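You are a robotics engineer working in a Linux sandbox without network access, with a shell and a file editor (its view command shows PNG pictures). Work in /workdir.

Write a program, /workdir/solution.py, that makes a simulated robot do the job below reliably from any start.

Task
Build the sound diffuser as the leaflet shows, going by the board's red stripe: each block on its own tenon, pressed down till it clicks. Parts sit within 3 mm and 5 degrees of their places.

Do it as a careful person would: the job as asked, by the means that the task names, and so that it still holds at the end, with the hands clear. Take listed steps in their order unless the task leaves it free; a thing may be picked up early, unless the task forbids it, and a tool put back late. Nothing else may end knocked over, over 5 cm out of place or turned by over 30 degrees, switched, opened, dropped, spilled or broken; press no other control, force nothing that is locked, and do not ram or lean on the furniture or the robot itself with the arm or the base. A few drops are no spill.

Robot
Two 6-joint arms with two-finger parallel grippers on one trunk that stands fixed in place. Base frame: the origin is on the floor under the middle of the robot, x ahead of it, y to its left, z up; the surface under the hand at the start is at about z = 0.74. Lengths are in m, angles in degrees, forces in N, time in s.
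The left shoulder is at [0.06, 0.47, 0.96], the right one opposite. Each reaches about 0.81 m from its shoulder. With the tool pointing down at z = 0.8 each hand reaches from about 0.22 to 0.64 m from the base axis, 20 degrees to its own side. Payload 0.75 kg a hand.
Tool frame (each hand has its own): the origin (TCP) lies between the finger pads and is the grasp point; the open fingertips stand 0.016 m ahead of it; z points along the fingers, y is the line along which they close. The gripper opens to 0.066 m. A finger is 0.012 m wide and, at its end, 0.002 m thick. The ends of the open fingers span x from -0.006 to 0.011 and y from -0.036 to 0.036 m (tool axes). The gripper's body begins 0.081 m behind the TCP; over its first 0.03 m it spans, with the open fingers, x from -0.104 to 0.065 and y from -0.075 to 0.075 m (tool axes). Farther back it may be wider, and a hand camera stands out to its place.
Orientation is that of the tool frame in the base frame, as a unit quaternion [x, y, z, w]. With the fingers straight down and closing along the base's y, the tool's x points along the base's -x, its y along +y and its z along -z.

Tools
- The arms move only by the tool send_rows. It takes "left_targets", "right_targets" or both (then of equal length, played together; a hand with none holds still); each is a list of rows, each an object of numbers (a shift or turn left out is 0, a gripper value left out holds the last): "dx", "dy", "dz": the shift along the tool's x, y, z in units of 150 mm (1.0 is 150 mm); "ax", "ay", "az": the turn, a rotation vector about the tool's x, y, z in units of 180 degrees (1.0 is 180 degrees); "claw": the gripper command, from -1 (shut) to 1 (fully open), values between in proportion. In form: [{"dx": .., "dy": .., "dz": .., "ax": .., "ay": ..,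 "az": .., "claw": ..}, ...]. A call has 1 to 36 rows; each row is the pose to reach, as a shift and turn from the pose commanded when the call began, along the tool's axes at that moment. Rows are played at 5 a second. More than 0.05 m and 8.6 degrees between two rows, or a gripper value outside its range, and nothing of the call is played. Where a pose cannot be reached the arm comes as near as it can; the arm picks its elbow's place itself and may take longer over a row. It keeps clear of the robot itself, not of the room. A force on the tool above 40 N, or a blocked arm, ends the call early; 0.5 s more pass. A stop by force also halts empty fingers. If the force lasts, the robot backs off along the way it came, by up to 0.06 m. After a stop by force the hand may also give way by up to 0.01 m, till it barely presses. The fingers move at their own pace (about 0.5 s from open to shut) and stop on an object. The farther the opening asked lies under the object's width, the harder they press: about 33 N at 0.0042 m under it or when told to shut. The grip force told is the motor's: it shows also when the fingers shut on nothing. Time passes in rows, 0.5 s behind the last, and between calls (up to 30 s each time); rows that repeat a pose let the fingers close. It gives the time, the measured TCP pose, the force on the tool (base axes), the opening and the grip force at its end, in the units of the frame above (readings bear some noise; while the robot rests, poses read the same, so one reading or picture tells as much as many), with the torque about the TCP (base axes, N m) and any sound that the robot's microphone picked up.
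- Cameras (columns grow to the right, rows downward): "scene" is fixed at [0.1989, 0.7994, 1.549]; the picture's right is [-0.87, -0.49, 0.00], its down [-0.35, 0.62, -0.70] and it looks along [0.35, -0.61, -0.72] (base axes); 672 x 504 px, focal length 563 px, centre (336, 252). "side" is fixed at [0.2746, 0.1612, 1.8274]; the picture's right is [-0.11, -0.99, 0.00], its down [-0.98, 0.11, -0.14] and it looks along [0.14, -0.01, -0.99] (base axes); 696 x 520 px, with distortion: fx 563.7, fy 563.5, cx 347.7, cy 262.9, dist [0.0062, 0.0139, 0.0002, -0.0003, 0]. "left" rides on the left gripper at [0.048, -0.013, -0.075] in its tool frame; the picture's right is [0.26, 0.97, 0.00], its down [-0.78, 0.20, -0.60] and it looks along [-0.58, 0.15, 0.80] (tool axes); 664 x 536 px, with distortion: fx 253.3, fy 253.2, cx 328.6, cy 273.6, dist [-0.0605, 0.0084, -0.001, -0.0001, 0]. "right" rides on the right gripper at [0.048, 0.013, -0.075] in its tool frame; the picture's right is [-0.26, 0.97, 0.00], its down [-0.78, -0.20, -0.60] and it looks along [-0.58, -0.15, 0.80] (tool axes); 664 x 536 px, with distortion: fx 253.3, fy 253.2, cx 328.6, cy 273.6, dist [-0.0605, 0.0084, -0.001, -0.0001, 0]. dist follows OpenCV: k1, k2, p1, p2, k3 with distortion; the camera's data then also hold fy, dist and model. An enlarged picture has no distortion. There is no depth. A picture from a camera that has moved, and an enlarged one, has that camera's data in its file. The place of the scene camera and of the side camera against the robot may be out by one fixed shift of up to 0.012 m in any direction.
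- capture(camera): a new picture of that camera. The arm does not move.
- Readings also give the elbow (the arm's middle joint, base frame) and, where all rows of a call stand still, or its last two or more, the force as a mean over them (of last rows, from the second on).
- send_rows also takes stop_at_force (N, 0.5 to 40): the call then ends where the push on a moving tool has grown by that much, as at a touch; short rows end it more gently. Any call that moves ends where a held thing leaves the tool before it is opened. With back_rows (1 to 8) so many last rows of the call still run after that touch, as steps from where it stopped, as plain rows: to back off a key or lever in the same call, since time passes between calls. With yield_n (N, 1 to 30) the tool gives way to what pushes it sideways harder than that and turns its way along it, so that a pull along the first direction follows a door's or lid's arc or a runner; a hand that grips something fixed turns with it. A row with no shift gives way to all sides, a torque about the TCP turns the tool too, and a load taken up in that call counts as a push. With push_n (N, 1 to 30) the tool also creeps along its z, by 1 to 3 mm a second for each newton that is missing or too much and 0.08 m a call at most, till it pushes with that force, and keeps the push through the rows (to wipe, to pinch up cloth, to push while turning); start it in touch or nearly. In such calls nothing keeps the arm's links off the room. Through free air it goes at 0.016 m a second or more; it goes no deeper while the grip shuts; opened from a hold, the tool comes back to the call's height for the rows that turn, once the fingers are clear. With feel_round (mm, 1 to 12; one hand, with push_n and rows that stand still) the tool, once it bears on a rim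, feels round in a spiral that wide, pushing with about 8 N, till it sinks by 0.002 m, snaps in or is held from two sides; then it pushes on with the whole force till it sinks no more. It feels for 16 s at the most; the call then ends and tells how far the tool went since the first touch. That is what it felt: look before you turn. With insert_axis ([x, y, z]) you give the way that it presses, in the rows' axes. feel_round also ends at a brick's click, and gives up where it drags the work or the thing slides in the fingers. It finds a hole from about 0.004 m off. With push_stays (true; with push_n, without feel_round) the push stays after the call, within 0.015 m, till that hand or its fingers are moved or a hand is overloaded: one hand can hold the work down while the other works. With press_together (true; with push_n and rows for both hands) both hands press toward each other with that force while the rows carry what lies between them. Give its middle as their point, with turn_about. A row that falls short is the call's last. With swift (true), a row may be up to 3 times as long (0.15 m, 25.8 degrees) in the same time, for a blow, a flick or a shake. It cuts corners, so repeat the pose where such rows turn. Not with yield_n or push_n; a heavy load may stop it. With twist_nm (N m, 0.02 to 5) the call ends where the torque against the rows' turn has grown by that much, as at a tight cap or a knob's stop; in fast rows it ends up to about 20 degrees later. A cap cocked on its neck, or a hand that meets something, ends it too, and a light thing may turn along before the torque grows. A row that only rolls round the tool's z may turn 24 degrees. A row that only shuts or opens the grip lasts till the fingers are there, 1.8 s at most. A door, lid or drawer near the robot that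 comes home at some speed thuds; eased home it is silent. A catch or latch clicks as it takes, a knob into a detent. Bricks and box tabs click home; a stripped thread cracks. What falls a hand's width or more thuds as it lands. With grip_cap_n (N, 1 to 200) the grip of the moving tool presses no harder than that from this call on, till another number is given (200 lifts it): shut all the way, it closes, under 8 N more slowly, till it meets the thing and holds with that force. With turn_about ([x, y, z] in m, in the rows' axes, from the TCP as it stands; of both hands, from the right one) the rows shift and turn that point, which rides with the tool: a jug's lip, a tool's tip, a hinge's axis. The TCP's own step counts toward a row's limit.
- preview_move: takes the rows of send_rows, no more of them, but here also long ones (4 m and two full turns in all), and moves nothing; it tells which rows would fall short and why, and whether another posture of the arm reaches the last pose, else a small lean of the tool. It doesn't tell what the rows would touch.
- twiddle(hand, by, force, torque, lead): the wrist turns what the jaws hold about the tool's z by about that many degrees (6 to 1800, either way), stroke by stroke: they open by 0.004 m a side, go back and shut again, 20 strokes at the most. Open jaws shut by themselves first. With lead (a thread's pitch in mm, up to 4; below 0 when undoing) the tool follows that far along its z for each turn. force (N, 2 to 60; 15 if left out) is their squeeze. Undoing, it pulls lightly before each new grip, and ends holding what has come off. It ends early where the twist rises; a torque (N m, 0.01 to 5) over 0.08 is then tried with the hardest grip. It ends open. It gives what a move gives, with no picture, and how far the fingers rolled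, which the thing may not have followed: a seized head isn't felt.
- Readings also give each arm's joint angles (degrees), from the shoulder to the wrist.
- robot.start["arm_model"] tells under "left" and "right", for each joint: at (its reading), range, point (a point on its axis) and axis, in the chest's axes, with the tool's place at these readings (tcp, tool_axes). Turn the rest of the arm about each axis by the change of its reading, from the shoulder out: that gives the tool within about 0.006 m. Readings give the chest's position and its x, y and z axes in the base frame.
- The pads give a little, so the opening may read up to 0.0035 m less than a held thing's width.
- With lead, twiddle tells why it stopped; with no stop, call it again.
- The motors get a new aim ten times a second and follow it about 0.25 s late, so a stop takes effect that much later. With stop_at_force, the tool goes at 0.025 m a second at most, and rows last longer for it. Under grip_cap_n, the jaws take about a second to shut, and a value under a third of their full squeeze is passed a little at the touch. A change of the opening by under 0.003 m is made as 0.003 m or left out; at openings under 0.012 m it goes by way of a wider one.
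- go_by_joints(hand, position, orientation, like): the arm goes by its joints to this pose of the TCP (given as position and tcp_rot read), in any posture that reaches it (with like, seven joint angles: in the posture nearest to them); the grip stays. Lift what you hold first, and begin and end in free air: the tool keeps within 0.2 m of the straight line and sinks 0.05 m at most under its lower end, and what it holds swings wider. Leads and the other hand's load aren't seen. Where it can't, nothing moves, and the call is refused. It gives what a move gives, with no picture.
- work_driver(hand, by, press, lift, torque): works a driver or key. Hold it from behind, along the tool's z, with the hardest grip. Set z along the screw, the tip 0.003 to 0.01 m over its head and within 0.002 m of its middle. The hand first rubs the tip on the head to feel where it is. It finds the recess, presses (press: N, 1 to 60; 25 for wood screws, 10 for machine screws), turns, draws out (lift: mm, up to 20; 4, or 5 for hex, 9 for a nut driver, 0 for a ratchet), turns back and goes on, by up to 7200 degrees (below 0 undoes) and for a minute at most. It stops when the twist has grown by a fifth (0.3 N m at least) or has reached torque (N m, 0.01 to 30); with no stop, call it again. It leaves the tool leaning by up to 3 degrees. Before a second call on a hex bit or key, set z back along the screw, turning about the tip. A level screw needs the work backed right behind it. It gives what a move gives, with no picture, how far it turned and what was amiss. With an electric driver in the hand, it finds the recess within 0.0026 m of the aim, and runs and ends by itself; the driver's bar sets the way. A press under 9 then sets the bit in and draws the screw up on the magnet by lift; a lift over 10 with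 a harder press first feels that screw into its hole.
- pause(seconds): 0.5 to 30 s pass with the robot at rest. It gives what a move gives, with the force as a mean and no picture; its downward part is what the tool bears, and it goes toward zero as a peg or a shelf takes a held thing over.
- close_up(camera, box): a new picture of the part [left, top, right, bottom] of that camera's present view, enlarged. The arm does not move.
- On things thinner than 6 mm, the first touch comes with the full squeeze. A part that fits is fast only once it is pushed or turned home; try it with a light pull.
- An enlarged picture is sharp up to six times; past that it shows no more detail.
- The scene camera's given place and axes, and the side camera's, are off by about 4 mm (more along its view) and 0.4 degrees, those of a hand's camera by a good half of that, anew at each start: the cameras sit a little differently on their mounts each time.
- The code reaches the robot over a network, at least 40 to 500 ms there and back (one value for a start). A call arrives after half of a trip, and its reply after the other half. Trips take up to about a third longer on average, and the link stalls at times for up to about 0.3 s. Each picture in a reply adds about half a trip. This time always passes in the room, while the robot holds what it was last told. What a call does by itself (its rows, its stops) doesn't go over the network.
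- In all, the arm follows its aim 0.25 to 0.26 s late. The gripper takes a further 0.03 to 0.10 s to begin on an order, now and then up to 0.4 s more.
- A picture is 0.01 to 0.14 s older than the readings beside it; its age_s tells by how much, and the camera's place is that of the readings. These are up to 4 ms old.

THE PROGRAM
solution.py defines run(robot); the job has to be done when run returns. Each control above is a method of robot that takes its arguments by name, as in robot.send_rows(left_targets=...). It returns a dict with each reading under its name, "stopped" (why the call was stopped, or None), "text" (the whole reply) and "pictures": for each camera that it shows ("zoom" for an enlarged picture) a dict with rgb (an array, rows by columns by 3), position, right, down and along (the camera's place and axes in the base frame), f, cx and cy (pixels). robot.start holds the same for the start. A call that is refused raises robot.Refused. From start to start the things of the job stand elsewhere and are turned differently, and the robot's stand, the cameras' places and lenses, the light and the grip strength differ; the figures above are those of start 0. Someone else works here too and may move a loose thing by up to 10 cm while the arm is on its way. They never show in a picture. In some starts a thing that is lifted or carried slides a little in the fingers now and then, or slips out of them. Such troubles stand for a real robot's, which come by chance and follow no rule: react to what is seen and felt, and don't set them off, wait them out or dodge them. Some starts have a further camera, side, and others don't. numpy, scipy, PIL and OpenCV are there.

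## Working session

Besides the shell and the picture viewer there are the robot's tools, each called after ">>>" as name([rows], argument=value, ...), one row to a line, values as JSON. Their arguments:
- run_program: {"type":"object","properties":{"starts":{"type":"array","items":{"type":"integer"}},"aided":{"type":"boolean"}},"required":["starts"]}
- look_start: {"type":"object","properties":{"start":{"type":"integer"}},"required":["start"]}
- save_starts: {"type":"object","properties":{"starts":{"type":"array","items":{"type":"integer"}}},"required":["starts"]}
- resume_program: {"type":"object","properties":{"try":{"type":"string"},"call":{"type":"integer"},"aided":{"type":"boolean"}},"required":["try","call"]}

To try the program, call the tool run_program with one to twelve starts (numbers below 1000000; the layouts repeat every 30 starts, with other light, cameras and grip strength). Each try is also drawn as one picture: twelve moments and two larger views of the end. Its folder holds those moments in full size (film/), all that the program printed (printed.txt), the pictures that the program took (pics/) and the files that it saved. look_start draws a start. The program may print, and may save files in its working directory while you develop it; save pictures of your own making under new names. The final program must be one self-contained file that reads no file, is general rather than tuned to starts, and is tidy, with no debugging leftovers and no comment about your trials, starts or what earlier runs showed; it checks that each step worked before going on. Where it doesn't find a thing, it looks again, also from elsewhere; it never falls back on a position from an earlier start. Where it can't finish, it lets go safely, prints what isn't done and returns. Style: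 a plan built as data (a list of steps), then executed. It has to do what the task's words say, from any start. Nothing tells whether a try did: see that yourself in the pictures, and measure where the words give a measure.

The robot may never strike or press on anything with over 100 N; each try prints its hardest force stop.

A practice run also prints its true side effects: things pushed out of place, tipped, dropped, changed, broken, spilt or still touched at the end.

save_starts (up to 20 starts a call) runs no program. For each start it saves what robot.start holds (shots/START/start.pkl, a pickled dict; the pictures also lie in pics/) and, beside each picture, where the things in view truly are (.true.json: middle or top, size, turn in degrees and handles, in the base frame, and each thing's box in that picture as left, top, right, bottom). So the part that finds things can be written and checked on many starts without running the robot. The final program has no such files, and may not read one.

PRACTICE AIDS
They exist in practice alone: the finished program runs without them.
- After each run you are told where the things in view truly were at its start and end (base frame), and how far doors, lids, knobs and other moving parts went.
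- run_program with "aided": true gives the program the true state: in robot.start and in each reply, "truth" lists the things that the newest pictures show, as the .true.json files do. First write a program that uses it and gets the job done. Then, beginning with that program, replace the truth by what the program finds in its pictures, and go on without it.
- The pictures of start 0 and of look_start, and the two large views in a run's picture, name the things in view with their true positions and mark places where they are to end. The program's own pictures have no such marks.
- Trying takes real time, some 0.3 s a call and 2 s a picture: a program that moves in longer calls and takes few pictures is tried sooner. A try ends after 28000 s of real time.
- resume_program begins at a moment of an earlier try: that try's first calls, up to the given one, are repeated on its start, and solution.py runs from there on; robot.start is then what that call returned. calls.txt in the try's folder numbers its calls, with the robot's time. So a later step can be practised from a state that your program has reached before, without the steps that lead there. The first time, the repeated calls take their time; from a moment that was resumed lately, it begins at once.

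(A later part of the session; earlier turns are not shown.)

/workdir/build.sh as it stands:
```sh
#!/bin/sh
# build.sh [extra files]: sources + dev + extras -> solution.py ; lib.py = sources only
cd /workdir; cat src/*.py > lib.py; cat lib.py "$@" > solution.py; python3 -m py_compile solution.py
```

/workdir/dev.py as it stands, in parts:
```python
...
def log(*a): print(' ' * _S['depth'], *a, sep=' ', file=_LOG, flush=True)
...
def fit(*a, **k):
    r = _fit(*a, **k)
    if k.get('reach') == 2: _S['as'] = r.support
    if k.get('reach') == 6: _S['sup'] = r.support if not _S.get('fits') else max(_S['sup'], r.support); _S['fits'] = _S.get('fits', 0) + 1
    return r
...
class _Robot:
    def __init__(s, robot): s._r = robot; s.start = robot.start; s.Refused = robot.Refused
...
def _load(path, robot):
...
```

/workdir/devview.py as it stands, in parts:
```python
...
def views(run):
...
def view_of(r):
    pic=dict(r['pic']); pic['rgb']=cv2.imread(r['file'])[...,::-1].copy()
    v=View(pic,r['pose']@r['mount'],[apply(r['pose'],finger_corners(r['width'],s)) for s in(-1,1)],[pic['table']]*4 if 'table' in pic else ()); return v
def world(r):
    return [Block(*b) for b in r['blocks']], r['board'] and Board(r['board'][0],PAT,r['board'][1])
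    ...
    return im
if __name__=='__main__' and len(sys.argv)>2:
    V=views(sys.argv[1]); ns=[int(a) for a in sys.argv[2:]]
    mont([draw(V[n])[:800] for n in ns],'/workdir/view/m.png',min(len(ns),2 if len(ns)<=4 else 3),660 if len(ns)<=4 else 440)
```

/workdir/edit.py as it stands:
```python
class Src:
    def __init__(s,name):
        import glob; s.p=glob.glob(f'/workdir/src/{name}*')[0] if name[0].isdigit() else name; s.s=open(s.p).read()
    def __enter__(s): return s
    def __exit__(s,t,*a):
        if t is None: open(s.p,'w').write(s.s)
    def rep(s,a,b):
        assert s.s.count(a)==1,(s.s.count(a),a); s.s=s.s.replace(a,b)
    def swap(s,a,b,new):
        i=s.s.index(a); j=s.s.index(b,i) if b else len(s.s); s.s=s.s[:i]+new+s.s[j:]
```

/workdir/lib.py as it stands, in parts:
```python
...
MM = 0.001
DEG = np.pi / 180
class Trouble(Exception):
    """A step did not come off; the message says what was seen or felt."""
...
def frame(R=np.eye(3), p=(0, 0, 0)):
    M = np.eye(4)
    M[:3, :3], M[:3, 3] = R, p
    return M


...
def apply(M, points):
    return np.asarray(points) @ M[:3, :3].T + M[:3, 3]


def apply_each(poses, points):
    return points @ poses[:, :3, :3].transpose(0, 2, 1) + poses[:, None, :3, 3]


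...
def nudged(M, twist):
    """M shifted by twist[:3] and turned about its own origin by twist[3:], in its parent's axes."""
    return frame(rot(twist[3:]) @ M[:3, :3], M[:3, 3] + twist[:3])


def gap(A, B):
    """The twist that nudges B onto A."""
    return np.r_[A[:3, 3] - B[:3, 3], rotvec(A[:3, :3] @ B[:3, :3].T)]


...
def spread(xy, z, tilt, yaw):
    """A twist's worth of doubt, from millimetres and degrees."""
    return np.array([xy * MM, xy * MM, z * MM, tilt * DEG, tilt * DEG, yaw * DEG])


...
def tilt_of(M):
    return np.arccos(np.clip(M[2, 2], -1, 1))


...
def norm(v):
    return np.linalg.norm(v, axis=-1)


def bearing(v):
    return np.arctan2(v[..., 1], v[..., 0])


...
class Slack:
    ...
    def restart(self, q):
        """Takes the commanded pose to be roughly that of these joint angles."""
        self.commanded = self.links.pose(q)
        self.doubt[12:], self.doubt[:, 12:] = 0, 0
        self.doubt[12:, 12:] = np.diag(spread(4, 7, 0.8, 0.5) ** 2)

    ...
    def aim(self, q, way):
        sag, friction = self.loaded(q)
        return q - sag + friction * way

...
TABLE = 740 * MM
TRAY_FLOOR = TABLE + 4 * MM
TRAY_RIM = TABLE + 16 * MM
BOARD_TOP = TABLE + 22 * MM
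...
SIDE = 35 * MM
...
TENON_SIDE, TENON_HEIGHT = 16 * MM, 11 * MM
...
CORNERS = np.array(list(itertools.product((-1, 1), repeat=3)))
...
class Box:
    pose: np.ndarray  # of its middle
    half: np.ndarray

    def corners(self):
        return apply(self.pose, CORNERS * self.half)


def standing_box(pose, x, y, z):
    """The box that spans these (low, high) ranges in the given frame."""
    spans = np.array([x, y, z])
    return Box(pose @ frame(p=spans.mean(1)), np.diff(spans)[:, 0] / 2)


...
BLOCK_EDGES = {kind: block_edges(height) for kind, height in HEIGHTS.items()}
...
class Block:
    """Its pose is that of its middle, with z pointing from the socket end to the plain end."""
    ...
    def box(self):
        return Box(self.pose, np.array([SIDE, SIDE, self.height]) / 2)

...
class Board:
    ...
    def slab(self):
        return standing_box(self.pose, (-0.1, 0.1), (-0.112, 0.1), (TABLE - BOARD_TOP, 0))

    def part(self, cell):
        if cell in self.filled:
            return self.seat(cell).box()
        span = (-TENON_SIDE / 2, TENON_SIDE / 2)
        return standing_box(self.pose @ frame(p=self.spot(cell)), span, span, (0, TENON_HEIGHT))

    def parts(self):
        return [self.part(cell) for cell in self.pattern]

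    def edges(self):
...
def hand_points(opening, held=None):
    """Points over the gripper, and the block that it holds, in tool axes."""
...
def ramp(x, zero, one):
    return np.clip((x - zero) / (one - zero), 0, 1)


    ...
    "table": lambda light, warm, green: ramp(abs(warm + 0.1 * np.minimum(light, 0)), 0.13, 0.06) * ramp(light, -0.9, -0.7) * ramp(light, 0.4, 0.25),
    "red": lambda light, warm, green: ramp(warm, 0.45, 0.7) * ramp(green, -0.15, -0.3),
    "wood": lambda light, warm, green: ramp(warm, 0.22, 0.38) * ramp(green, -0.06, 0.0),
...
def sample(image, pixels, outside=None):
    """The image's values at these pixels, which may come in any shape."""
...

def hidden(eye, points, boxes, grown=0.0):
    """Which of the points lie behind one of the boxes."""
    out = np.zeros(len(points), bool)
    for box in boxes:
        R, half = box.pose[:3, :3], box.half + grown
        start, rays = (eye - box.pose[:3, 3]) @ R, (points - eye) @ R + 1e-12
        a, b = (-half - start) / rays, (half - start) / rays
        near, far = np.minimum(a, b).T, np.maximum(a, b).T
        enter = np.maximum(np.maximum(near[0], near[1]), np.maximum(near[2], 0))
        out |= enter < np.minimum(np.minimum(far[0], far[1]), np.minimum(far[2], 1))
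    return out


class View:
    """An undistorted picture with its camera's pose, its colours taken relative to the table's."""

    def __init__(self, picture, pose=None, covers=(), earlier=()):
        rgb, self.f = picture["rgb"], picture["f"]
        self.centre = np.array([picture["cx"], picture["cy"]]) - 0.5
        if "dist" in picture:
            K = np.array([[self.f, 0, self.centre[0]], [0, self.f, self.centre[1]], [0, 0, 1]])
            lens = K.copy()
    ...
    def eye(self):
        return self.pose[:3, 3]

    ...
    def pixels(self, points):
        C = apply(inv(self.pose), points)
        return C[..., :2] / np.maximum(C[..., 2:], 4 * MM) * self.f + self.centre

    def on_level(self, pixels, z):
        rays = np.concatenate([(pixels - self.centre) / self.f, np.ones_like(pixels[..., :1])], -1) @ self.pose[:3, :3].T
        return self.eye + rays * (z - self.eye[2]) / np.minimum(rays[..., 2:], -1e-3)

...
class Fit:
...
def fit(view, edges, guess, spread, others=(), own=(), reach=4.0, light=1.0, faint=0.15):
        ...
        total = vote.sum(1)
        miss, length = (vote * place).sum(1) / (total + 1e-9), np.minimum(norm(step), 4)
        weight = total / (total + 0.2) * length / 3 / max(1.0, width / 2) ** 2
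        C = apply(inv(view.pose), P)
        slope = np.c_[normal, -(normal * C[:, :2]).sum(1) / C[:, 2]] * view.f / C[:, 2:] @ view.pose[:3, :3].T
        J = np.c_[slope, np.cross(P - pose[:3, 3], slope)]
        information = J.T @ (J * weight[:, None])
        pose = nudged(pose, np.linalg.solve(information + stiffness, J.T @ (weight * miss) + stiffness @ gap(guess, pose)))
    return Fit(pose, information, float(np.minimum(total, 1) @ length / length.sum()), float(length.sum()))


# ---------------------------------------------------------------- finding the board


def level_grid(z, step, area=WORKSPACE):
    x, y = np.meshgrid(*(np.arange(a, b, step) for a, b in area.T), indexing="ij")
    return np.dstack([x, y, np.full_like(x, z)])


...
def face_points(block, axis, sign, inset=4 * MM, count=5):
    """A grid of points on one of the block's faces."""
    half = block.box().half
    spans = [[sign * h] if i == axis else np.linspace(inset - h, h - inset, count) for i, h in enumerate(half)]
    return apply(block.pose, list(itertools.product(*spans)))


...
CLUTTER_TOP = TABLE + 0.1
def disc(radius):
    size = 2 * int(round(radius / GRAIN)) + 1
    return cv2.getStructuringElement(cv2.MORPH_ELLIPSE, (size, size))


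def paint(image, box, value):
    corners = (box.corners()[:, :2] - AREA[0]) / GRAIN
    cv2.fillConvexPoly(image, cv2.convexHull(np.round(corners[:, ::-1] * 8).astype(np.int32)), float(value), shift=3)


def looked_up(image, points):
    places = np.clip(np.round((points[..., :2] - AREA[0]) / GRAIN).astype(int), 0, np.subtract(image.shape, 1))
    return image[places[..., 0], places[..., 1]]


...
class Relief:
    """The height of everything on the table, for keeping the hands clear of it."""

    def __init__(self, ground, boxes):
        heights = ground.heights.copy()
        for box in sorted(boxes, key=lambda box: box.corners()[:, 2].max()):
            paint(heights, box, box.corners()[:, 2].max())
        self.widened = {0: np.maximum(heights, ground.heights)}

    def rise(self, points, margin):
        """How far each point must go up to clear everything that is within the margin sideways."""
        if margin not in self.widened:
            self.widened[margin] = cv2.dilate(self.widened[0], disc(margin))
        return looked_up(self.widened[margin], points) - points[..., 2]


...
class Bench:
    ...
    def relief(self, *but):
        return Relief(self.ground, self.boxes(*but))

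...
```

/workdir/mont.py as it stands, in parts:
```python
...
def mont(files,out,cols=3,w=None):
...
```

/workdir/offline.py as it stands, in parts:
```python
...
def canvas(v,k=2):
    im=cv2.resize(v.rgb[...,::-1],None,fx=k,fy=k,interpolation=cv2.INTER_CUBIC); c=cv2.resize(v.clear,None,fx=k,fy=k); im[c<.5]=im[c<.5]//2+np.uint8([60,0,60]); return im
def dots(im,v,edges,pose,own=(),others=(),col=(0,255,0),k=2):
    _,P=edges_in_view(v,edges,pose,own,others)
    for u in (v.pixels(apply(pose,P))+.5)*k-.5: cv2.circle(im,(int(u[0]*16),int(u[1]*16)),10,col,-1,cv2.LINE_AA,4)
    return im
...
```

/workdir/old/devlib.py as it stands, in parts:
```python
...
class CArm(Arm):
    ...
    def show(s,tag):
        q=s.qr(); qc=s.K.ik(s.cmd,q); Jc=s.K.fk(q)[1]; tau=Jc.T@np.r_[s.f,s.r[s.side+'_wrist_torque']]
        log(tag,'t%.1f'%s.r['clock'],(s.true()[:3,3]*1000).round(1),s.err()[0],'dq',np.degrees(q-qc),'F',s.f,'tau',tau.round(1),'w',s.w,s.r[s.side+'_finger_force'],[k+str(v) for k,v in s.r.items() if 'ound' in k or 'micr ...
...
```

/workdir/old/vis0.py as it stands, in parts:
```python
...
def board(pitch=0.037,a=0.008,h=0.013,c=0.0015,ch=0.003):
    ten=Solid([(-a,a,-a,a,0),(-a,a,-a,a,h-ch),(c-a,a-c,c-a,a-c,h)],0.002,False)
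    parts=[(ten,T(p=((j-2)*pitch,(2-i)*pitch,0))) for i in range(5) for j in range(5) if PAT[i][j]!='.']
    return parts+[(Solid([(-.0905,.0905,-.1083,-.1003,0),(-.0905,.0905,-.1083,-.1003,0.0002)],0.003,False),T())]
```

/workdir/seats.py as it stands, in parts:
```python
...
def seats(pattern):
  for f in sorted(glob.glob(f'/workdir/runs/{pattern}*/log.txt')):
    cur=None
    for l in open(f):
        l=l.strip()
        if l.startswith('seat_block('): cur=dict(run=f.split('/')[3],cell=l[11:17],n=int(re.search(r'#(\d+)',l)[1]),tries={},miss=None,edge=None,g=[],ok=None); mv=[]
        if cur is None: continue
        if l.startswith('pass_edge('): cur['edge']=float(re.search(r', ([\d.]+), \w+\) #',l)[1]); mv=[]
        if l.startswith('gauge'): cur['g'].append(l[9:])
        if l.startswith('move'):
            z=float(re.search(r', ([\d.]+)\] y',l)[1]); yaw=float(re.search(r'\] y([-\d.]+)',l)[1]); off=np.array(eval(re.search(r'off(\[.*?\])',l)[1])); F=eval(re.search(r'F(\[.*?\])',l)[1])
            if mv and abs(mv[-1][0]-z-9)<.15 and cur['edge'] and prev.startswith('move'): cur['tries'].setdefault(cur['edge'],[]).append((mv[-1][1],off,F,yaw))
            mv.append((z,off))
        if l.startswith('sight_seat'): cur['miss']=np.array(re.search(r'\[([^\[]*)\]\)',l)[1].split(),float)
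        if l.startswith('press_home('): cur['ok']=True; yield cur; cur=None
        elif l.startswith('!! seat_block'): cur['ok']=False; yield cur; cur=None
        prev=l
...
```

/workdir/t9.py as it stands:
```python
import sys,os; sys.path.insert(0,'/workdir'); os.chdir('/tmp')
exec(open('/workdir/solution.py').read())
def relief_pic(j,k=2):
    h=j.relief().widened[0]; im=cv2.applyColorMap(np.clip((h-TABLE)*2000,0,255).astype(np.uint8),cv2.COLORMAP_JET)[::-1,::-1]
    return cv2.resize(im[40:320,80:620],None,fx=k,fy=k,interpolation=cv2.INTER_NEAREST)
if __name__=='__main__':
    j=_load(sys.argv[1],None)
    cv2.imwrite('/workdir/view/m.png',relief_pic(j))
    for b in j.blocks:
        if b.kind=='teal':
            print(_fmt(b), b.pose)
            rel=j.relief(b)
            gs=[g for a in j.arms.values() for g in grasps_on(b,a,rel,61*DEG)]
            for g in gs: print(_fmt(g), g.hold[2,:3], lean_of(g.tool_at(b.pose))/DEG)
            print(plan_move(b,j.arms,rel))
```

```bash
cd /workdir && cat > t12.py <<'EOF'
from lib import *
import pickle,collections
D=pickle.load(open('runs/023_start49/stand.pkl','rb'))
print(collections.Counter(d[3] for d in D))
D=[d for d in D if d[3] is None or 'body' in d[3]]
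# free-space envelope: lowest z reached by hand points for each x while not short
xs=np.arange(.10,.22,.005); low=np.full(len(xs),2.)
for o,Ms,row,_ in D:
    if row==1: continue
    P=apply(Ms[(row or 36)-2],hand_points(o))
    for i,x in enumerate(xs):
        m=P[:,0]<x
        if m.any(): low[i]=min(low[i],P[m,2].min())
print(np.c_[xs,low].round(3).tolist())
def limit(o,Ms,prof):
    P=apply_each(Ms,hand_points(o)); bad=np.zeros(len(Ms),bool)
    for x,z in prof: bad|=((P[...,0]<x)&(P[...,2]<z)).any(1)
    return bad.argmax()+1 if bad.any() else 36
for prof in ([(.1975,.84)],[(.1975,.84),(.15,.925)],[(.1975,.84),(.16,.925)],[(.1975,.84),(.17,.925)],[(.1975,.84),(.175,.9),(.15,.925)],[(.1975,.86),(.175,.9),(.15,.925)],[(.18,.925),(.1975,.84)]):
    e=np.array([((row or 36)-limit(o,Ms,prof))*5 for o,Ms,row,_ in D])
    print(prof,'unsafe',(e<0).sum(),'by',sorted(e[e<0])[:8],'mean excess',e[e>0].mean().round(),(e>10).sum(),len(e))
for o,Ms,row,_ in D:
    l=limit(o,Ms,[(.1975,.84),(.175,.9),(.15,.925)])
    if (row or 36)<l: print(o,Ms[0][:3,3].round(3),'camera heading %.0f'%(bearing(-Ms[0][:3,0])/DEG),'tool z',Ms[0][:3,2].round(2),row,l)
EOF
python3 t12.py
```

```text
Counter({None: 129, "the arm would meet the robot's body": 126, 'joint 6 at its end (1 is at the shoulder)': 5})
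[[0.1, 0.825], [0.105, 0.821], [0.11, 0.821], [0.115, 0.821], [0.12, 0.821], [0.125, 0.821], [0.13, 0.821], [0.135, 0.821], [0.14, 0.821], [0.145, 0.821], [0.15, 0.821], [0.155, 0.821], [0.16, 0.821], [0.165, 0.821], [0.17, 0.821], [0.175, 0.815], [0.18, 0.803], [0.185, 0.754], [0.19, 0.745], [0.195, 0.744], [0.2, 0.742], [0.205, 0.742], [0.21, 0.742], [0.215, 0.742]]
[(0.1975, 0.84)] unsafe 0 by [] mean excess 30.0 126 255
[(0.1975, 0.84), (0.15, 0.925)] unsafe 0 by [] mean excess 52.0 166 255
[(0.1975, 0.84), (0.16, 0.925)] unsafe 0 by [] mean excess 61.0 169 255
[(0.1975, 0.84), (0.17, 0.925)] unsafe 0 by [] mean excess 73.0 174 255
[(0.1975, 0.84), (0.175, 0.9), (0.15, 0.925)] unsafe 0 by [] mean excess 64.0 177 255
[(0.1975, 0.86), (0.175, 0.9), (0.15, 0.925)] unsafe 0 by [] mean excess 67.0 199 255
[(0.18, 0.925), (0.1975, 0.84)] unsafe 0 by [] mean excess 85.0 182 255
```

```bash
cd /workdir && python3 - <<'EOF'
from edit import Src
with Src('60') as f:
    f.rep("CLUTTER_TOP = TABLE + 0.1\n","CLUTTER_TOP = TABLE + 0.1\nFRINGE_TOP = TABLE + 0.07  # round clutter, whose pale parts may pass for table\n")
    f.swap("        unknown |= cv2.dilate(clutter","    def floor_at","""        unknown |= cv2.dilate(clutter, disc(25 * MM)) & ~explained
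        fringe = cv2.dilate(clutter, np.ones_like(disc(80 * MM))) & ~explained
        floors = cv2.erode(trays, disc(15 * MM))
        zones = [(unknown > 0) | ~self.inside, fringe > 0, floors > 0, trays > 0]
        self.heights = np.select(zones, [CLUTTER_TOP, FRINGE_TOP, TRAY_FLOOR, TRAY_RIM], TABLE).astype(np.float32)

""")
with Src('55') as f:
    f.swap("        light, around = (sample(view.tone, view.pixels(rim + wider","    return merit","""        inside, around = (sample(view.tone, view.pixels(rim + wider * (rim - rim.mean(0)))) for wider in (0, 0.8))
        lighter, warmer, _ = (inside - around).T
        merit *= ramp(np.median(lighter + abs(warmer)), 0.12, 0.28)
""")
with Src('20') as f:
    f.rep('''            if reply["stopped"]:
                self.slack.restart(self.q)
                raise Trouble(reply["stopped"])
''','''            if reply["stopped"]:
                self.slack.restart(self.q)
                raise Trouble(reply["stopped"])
            if "out of reach" in reply["text"]:
                self.slack.restart(self.slack.aim(self.q, 0))
''')
EOF
./build.sh dev.py; grep -H "DROP" runs/021_*/log.txt | sed 's/runs.021_start//; s/.log.txt//' | cut -c1-100; cat > t13.py <<'EOF'
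from devview import *
import re
def cases():
    for d in sorted(glob.glob('/workdir/runs/021_*')):
        run=os.path.basename(d); log=open(d+'/log.txt').read()
        for i,(kind,ns) in enumerate(re.findall(r'DROPPED (\w+).*?DROPVIEWS (\[.*?\])',log,re.S)): yield run,i,kind,eval(ns)
def crop(v,im,p,r=.16,k=2,size=300):
    u=v.pixels(p)*k; s=r*v.f/norm(v.eye-p)*k
    return cv2.warpAffine(im,np.array([[size/2/s,0,size/2-u[0]*size/2/s],[0,size/2/s,size/2-u[1]*size/2/s]]),(size,size),flags=cv2.INTER_AREA)
if __name__=='__main__':
    ims=[]
    for run,i,kind,ns in cases():
        r=views(run)[ns[0]]; v=view_of(r); im=crop(v,canvas(v),apply(r['board'][0],(0,0,.04))); cv2.putText(im,f"{run[9:]}.{i} {kind}",(5,20),0,.6,(0,255,255),2); ims.append(im)
    mont(ims,'/workdir/view/m.png',6,260)
EOF
python3 t13.py
```

```text
48: DROPPED orange [[415.5, 211.5, 927.7] y90.8 t179.7]
48: DROPVIEWS [581, 583, 585, 587, 590, 592]
48: DROPPED black [[347.1, 228.1, 978.1] y90.8 t179.8]
48: DROPVIEWS [620, 622, 624, 626, 629, 631]
50: DROPPED teal [[405.6, 206.5, 880.3] y172.2 t179.9]
50: DROPVIEWS [344, 346, 348, 350, 353, 355]
50: DROPPED teal [[440.1, 275.0, 904.1] y82.7 t174.9]
50: DROPVIEWS [388, 390, 392, 394, 397, 399]
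52: DROPPED orange [[312.4, 174.0, 893.5] y176.4 t174.9]
52: DROPVIEWS [556, 558, 560, 562, 565, 567]
52: DROPPED orange [[339.7, 231.7, 953.1] y86.5 t175.1]
52: DROPVIEWS [602, 604, 606, 608, 611, 613]
52: DROPPED orange [[360.1, 177.6, 952.2] y86.7 t170.1]
52: DROPVIEWS [646, 648, 650, 652, 655, 657]
53: DROPPED teal [[353.8, 201.7, 856.7] y169.2 t174.9]
53: DROPVIEWS [400, 402, 404, 406, 409, 411]
53: DROPPED teal [[300.0, 187.3, 879.6] y79.8 t175.0]
53: DROPVIEWS [445, 447, 449, 451, 454, 456]
53: DROPPED orange [[405.4, 242.7, 901.8] y169.7 t179.9]
53: DROPVIEWS [473, 475, 477, 479, 482, 484]
54: DROPPED cream [[378.4, 158.3, 832.2] y92.0 t175.0]
54: DROPVIEWS [233, 235, 237, 239, 242, 244]
54: DROPPED teal [[393.2, 235.2, 881.2] y-177.8 t175.1]
54: DROPVIEWS [261, 263, 265, 267, 270, 272]
54: DROPPED teal [[384.2, 232.3, 878.2] y92.0 t174.9]
54: DROPVIEWS [289, 291, 293, 295, 298, 300]
55: DROPPED black [[304.6, 135.1, 974.5] y91.9 t165.0]
55: DROPVIEWS [758, 760, 762, 764, 767, 769]
56: DROPPED cream [[441.9, 231.7, 820.3] y-171.2 t175.1]
56: DROPVIEWS [158, 160, 162, 164, 167, 169]
56: DROPPED cream [[332.8, 162.6, 845.8] y-171.5 t160.2]
56: DROPVIEWS [186, 188, 190, 192, 195, 197]
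56: DROPPED cream [[364.7, 297.4, 858.7] y98.4 t179.8]
56: DROPVIEWS [232, 234, 236, 238, 241, 243]
57: DROPPED black [[421.0, 217.0, 950.6] y178.6 t179.6]
57: DROPVIEWS [702, 704, 706, 708, 711, 713]
57: DROPPED black [[344.0, 272.6, 977.7] y179.0 t174.8]
57: DROPVIEWS [730, 732, 734, 736, 739, 741]
57: DROPPED black [[393.4, 199.7, 977.8] y179.0 t164.9]
57: DROPVIEWS [758, 760, 762, 764, 767, 769]
58: DROPPED orange [[305.4, 226.4, 925.5] y-163.0 t169.7]
58: DROPVIEWS [572, 574, 576, 578, 581, 583]
58: DROPPED orange [[335.2, 119.8, 953.8] y106.7 t170.2]
58: DROPVIEWS [618, 620, 622, 624, 627, 629]
58: DROPPED orange [[270.3, 126.0, 906.0] y107.0 t179.8]
58: DROPVIEWS [680, 682, 684, 686, 689, 691]
59: DROPPED black [[381.9, 158.0, 952.4] y83.9 t175.2]
59: DROPVIEWS [673, 675, 677, 679, 682, 684]
59: DROPPED black [[390.5, 229.5, 975.1] y174.1 t170.1]
59: DROPVIEWS [701, 703, 705, 707, 710, 712]
59: DROPPED black [[280.6, 216.5, 977.8] y174.3 t165.0]
59: DROPVIEWS [729, 731, 733, 735, 738, 740]
```

View /workdir/view/m.png

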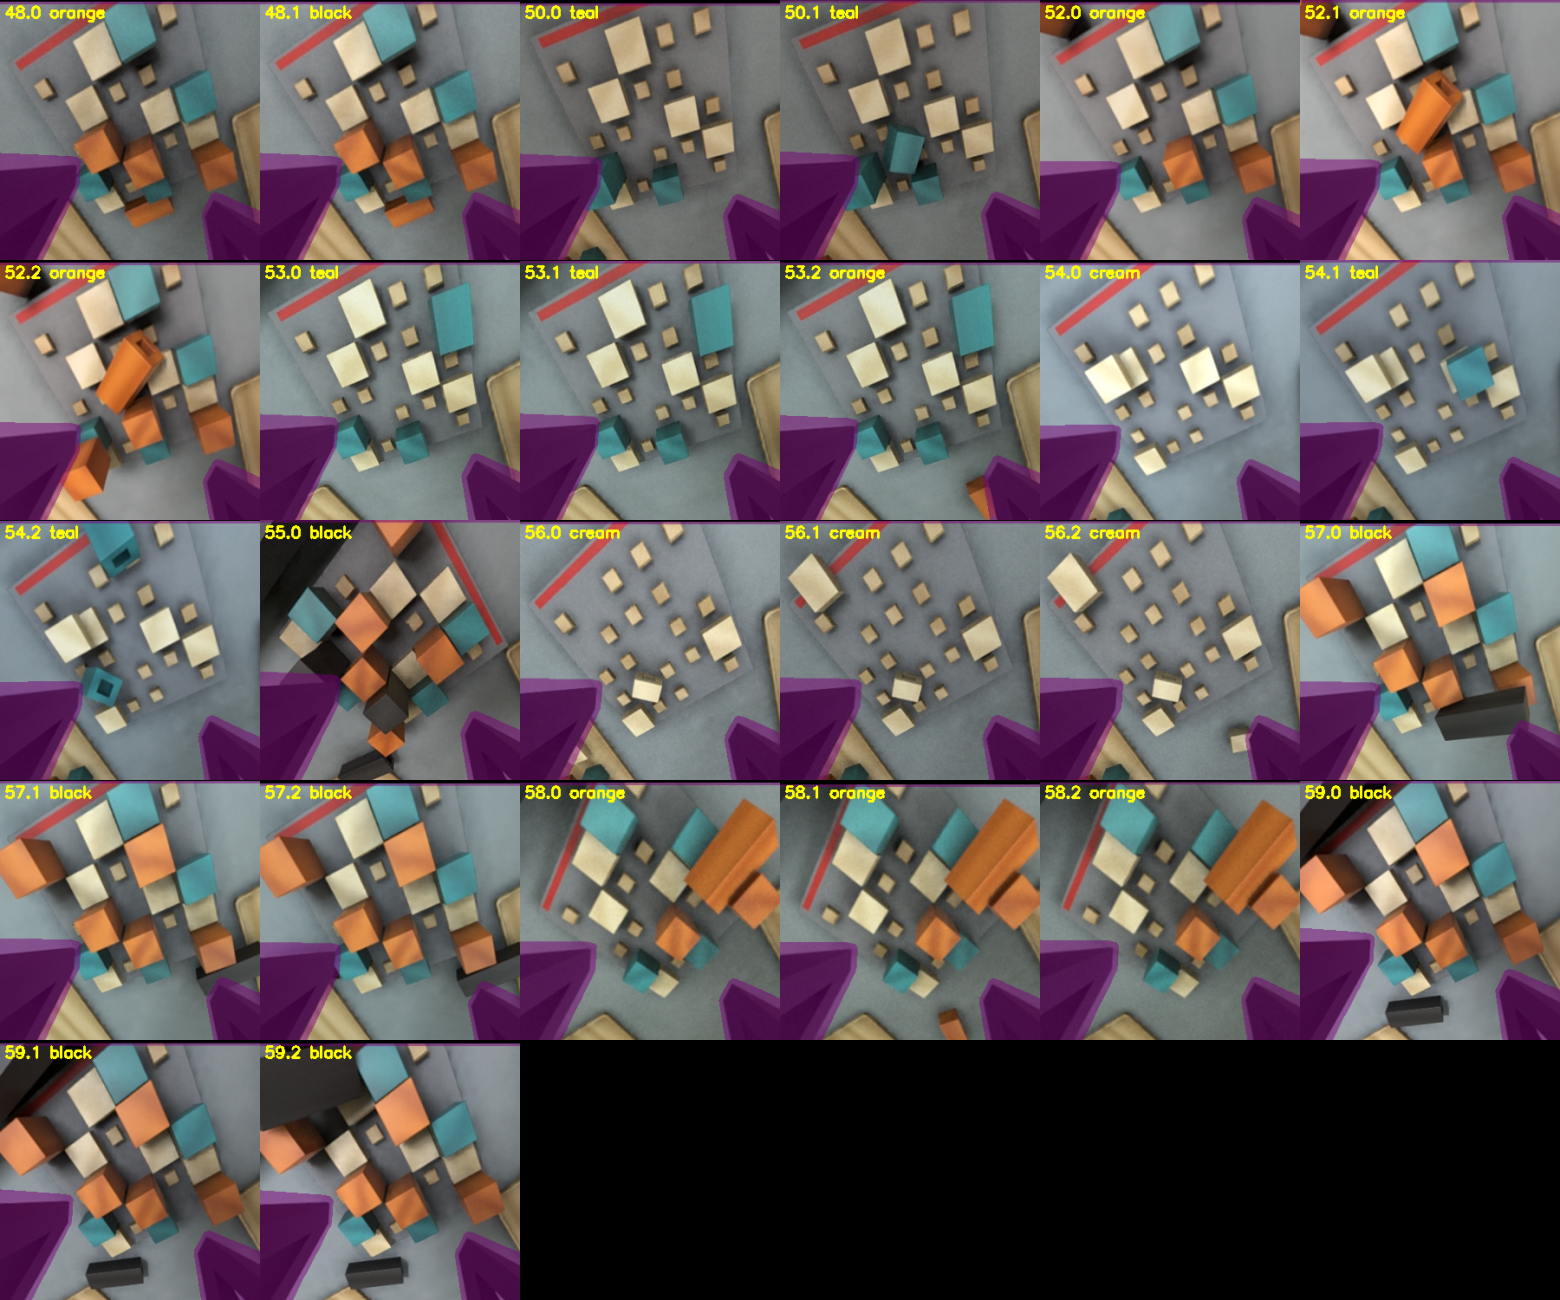

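```bash
cd /workdir && python3 - <<'EOF'
from edit import Src
with Src('40') as f:
    f.swap('def hidden(','class View','''def entry(eye, points, box, grown=0.0):
    """The share of the way from the eye to each point at which the box is met, or infinity."""
    R, half = box.pose[:3, :3], box.half + grown
    start, rays = (eye - box.pose[:3, 3]) @ R, (points - eye) @ R + 1e-12
    a, b = (-half - start) / rays, (half - start) / rays
    near, far = np.moveaxis(np.minimum(a, b), -1, 0), np.moveaxis(np.maximum(a, b), -1, 0)
    enter = np.maximum(np.maximum(near[0], near[1]), np.maximum(near[2], 0))
    return np.where(enter < np.minimum(np.minimum(far[0], far[1]), far[2]), enter, np.inf)


def hidden(eye, points, boxes, grown=0.0):
    """Which of the points lie behind one of the boxes."""
    return np.any([np.zeros(len(points), bool), *(entry(eye, points, box, grown) < 1 for box in boxes)], axis=0)


''')
    f.rep('''    "red": lambda''','''    "grey": lambda light, warm, green: ramp(abs(warm), 0.24, 0.16) * ramp(abs(green), 0.1, 0.05) * ramp(light, -0.95, -0.6),
    "red": lambda''')
    f.rep('''    return Fit(pose, information, float(np.minimum(total, 1) @ length / length.sum()), float(length.sum()))
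''','''    return Fit(pose, information, float(np.minimum(total, 1) @ length / length.sum()), float(length.sum()))


def fit_to_all(views, edges, guess, doubt, others, reach):
    """The same for several pictures at once."""
    fits, stiffness = [fit(view, edges, guess, doubt, others, reach=reach, faint=0.1) for view in views], np.diag(doubt**-2)
    information, seen = sum(found.information for found in fits), sum(found.seen for found in fits)
    step = np.linalg.solve(information + stiffness, sum((found.information + stiffness) @ gap(found.pose, guess) for found in fits))
    return Fit(nudged(guess, step), information, sum(found.support * found.seen for found in fits) / (seen + 1e-9), seen)
''')
with Src('30') as f:
    f.rep('''    half: np.ndarray

''','''    half: np.ndarray
    colour: str = "grey"

''')
    f.rep('''def standing_box(pose, x, y, z):''','''def standing_box(pose, x, y, z, colour):''')
    f.rep("np.diff(spans)[:, 0] / 2)","np.diff(spans)[:, 0] / 2, colour)")
    f.rep("np.array([SIDE, SIDE, self.height]) / 2)","np.array([SIDE, SIDE, self.height]) / 2, self.kind)")
    f.rep("(TABLE - BOARD_TOP, 0))","(TABLE - BOARD_TOP, 0), \"grey\")")
    f.rep("span, span, (0, TENON_HEIGHT))","span, span, (0, TENON_HEIGHT), \"wood\")")
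open('src/62_strays.py','w').write('''

# ---------------------------------------------------------------- finding a block that has fallen anyhow


def evidence(view, kind, boxes, ground):
    """For each pixel: how much better the kind suits it than the known things do, and how far away those are."""
    pixels = np.dstack(np.meshgrid(*(np.arange(0.0, size, 2) for size in view.clear.shape[::-1])))
    table = view.on_level(pixels, TABLE)

    def likeness(colour):
        return view.likeness("wood" if colour == "cream" else colour)[::2, ::2]

    height, share = looked_up(ground.heights, table), np.ones(table.shape[:2])
    expected = np.select([height < TABLE + MM, height < TRAY_RIM + MM], [likeness("grey"), likeness("wood")], likeness(kind))
    expected = np.maximum(expected, likeness(kind) * ~looked_up(ground.inside, table))
    for box in boxes:
        met = entry(view.eye, table, box, MM * (box.colour == kind))
        expected, share = np.where(met < share, likeness(box.colour), expected), np.minimum(met, share)
    return np.float32(np.dstack([cv2.GaussianBlur(likeness(kind) - expected, (0, 0), 1), share * norm(table - view.eye)]))


def weigh(views, maps, points, normals=None):
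    """The mean evidence at points on a block's faces, counting those that each picture would show."""
    total = 0
    for view, image in zip(views, maps):
        gain, depth = np.moveaxis(sample(image, view.pixels(points) / 2, 0), -1, 0)
        sight = view.eye - points
        distance = norm(sight)
        facing = 1 if normals is None else np.maximum((sight * normals).sum(-1), 0) / distance
        total = total + gain * facing * (distance < depth + 3 * MM)
    return total / len(views)


def find_stray(views, kind, centre, radius, boxes, ground):
    """A block of this kind in any attitude, from pictures taken from several sides, or None.

    Many guesses climb toward what the colours bear out; the best are then drawn onto the edges.
    """
    boxes = [box for box in boxes if norm(box.pose[:3, 3] - centre) < radius + 0.2]
    maps, block, random = [evidence(view, kind, boxes, ground) for view in views], Block(kind, np.eye(4)), np.random.default_rng(0)
    solid = Relief(np.minimum(ground.heights, TRAY_FLOOR), [Box(box.pose, box.half - 2 * MM) for box in boxes])
    faces, half = list(itertools.product(range(3), (-1, 1))), block.box().half
    points = np.vstack([face_points(block, axis, sign, 2 * MM, 4) for axis, sign in faces])
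    normals = np.repeat([np.eye(3)[axis] * sign * half.min() / half[axis] / 16 for axis, sign in faces], 16, 0)

    def worth(poses):
        placed = apply_each(poses, points)
        shown = weigh(views, maps, placed, normals @ poses[:, :3, :3].transpose(0, 2, 1)).sum(1)
        return shown - 4 * (solid.rise(placed, 0) > MM).mean(1)

    middles = np.array([*centre[:2], TABLE + 0.1]) + random.uniform(-1, 1, (60000, 3)) * (radius, radius, 0.09)
    middles = middles[solid.rise(middles, 0) < -8 * MM]
    core = CORNERS * 8 * MM
    middles = middles[np.argsort(-weigh(views, maps, middles[:, None] + core).mean(1))[:1200]]
    poses = np.array([frame(R, p) for R, p in zip(Rotation.random(len(middles), random_state=0).as_matrix(), middles)])
    worths = worth(poses)
    for count, stride in ((1200, 10), (600, 8), (300, 6), (150, 4), (100, 3), (60, 2)):
        best = np.argsort(-worths)[:count]
        poses, worths = poses[best], worths[best]
        for _ in range(4 + 1200 // count):
            tried = poses.copy()
            tried[:, :3, 3] += random.normal(0, 0.6 * stride * MM, (len(poses), 3))
            tried[:, :3, :3] = Rotation.from_rotvec(random.normal(0, 2 * stride * DEG, (len(poses), 3))).as_matrix() @ poses[:, :3, :3]
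            gained = worth(tried)
            poses[gained > worths], worths = tried[gained > worths], np.maximum(gained, worths)
    found, tried = [], []
    for pose in poses[np.argsort(-worths)]:
        corners = block.placed(pose).box().corners()
        if len(tried) < 10 and all(norm(corners[:, None] - other).min(1).mean() > 4 * MM for other in tried):
            tried.append(corners)
            for reach, doubt in ((6, 4), (3, 2), (2, 0.7)):
                drawn = fit_to_all(views, BLOCK_EDGES[kind], pose, spread(doubt, doubt, 2 * doubt, 2 * doubt), boxes, reach)
                pose = drawn.pose
            found.append((drawn.support, worth(pose[None])[0], pose))
    return found
''')
with Src('60') as f:
    f.swap("    def __init__(self, ground, boxes):","    def rise(","""    def __init__(self, floor, boxes):
        heights = floor.copy()
        for box in sorted(boxes, key=lambda box: box.corners()[:, 2].max()):
            paint(heights, box, box.corners()[:, 2].max())
        self.widened = {0: np.maximum(heights, floor)}

""")
with Src('70') as f:
    f.rep("Relief(self.ground, self.boxes(*but))","Relief(self.ground.heights, self.boxes(*but))")
EOF
./build.sh dev.py; cat > t14.py <<'EOF'
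from t13 import *
import t9
sel=sys.argv[1:]; ims=[]; prev={}
for run,i,kind,ns in cases():
    tag=f"{run[9:]}.{i}"
    if tag not in sel and not (not sel and tag in '50.0 50.1 52.1 52.2 53.0 54.0 54.1 54.2 55.0 56.0 56.1 57.0 57.1 58.0 59.2 48.0'): continue
    V=views(run); j=t9._load(f'/workdir/runs/{run}/ck_{ns[-1]}.z',None); j.blocks,j.board=world(V[ns[0]])
    vs=[view_of(V[n]) for n in (ns[0],ns[1],ns[2],ns[5])]; c=j.board.pose[:3,3]
    if tag=='54.2': prev[run]=prev.get(run,[])[:1]
    extra=prev.setdefault(run,[]); j.blocks=[b for b in j.blocks if norm(b.at-c)>.2]
    boxes=[b.box() for b in j.blocks+extra]+[j.board.slab()]+j.board.parts()
    t=time.time(); F=find_stray(vs,kind,c,.18,boxes,j.ground); t=time.time()-t
    F2=sorted(F,key=lambda f:-(f[0]+.5*f[1])); b=Block(kind,F2[0][2]); extra.append(b)
    tr=[x for n in ns for x in V[n]['truth'] if KIND.get(x['name'].split()[0])==kind]
    e=min(((norm(np.array(x['centre'])-b.at)/MM,x['tilt']) for x in tr),default=(99,0))
    print(tag,kind,'%.1fs'%t,'err %.1f tilt true %d got %.0f'%(*e,tilt_of(b.pose)/DEG),[(round(f[0],2),round(float(f[1]),2)) for f in F2[:5]],flush=True)
    for v in vs[:2]:
        im=dots(canvas(v,3),v,BLOCK_EDGES[kind],b.pose,(),boxes,(0,255,0),3); im=crop(v,im,b.at,.08,3); cv2.putText(im,tag,(5,20),0,.6,(0,255,255),2); ims.append(im)
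mont(ims,'/workdir/view/m.png',8,195)
EOF
python3 t14.py
```

```text
48.0 orange 2.3s err 11.6 tilt true 90 got 88 [(0.53, 0.41), (0.57, 0.2), (0.88, -0.46), (0.87, -0.46), (0.86, -0.45)]
50.0 teal 2.0s err 6.6 tilt true 0 got 4 [(0.71, 0.29), (0.68, 0.29), (0.68, 0.29), (0.68, 0.29), (0.53, 0.23)]
50.1 teal 1.8s err 7.6 tilt true 90 got 89 [(0.86, 1.04), (0.86, 1.04), (0.85, 1.04), (0.85, 1.04), (0.85, 1.04)]
52.1 orange 1.9s err 3.5 tilt true 114 got 67 [(0.72, 0.65), (0.71, 0.65), (0.71, 0.66), (0.71, 0.65), (0.71, 0.65)]
52.2 orange 2.0s err 26.1 tilt true 0 got 70 [(0.25, 0.47), (0.24, 0.47), (0.27, 0.41), (0.23, 0.44), (0.17, 0.52)]
53.0 teal 1.8s err 1.0 tilt true 90 got 88 [(0.89, 0.96), (0.89, 0.96), (0.89, 0.96), (0.89, 0.96), (0.89, 0.96)]
54.0 cream 1.6s err 2.0 tilt true 0 got 3 [(0.84, 0.08), (0.33, 0.05), (0.3, 0.06), (0.32, 0.01), (0.38, -0.11)]
54.1 teal 2.1s err 2.4 tilt true 0 got 0 [(0.83, 0.76), (0.83, 0.76), (0.83, 0.76), (0.83, 0.76), (0.83, 0.76)]
54.2 teal 2.1s err 2.7 tilt true 147 got 32 [(0.82, 0.82), (0.82, 0.82), (0.82, 0.82), (0.82, 0.82), (0.82, 0.82)]
55.0 black 1.8s err 286.9 tilt true 0 got 15 [(0.25, 0.13), (0.24, 0.13), (0.22, 0.13), (0.21, 0.15), (0.17, 0.18)]
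56.0 cream 2.0s err 3.1 tilt true 90 got 92 [(0.91, 0.39), (0.91, 0.39), (0.91, 0.39), (0.91, 0.39), (0.9, 0.39)]
56.1 cream 2.1s err 4.4 tilt true 0 got 2 [(0.92, 0.56), (0.92, 0.56), (0.91, 0.57), (0.55, 0.47), (0.55, 0.13)]
57.0 black 1.9s err 4.5 tilt true 70 got 109 [(0.86, 0.72), (0.86, 0.72), (0.79, 0.7), (0.79, 0.69), (0.2, 0.46)]
57.1 black 2.0s err 5.1 tilt true 81 got 98 [(0.88, -0.03), (0.88, -0.03), (0.88, -0.03), (0.78, 0.1), (0.77, -0.25)]
58.0 orange 2.0s err 5.3 tilt true 91 got 90 [(0.79, 0.63), (0.79, 0.63), (0.79, 0.63), (0.79, 0.63), (0.79, 0.63)]
59.2 black 1.9s err 256.0 tilt true 90 got 120 [(0.17, 0.53), (0.17, 0.51), (0.18, 0.49), (0.16, 0.52), (0.16, 0.52)]
```

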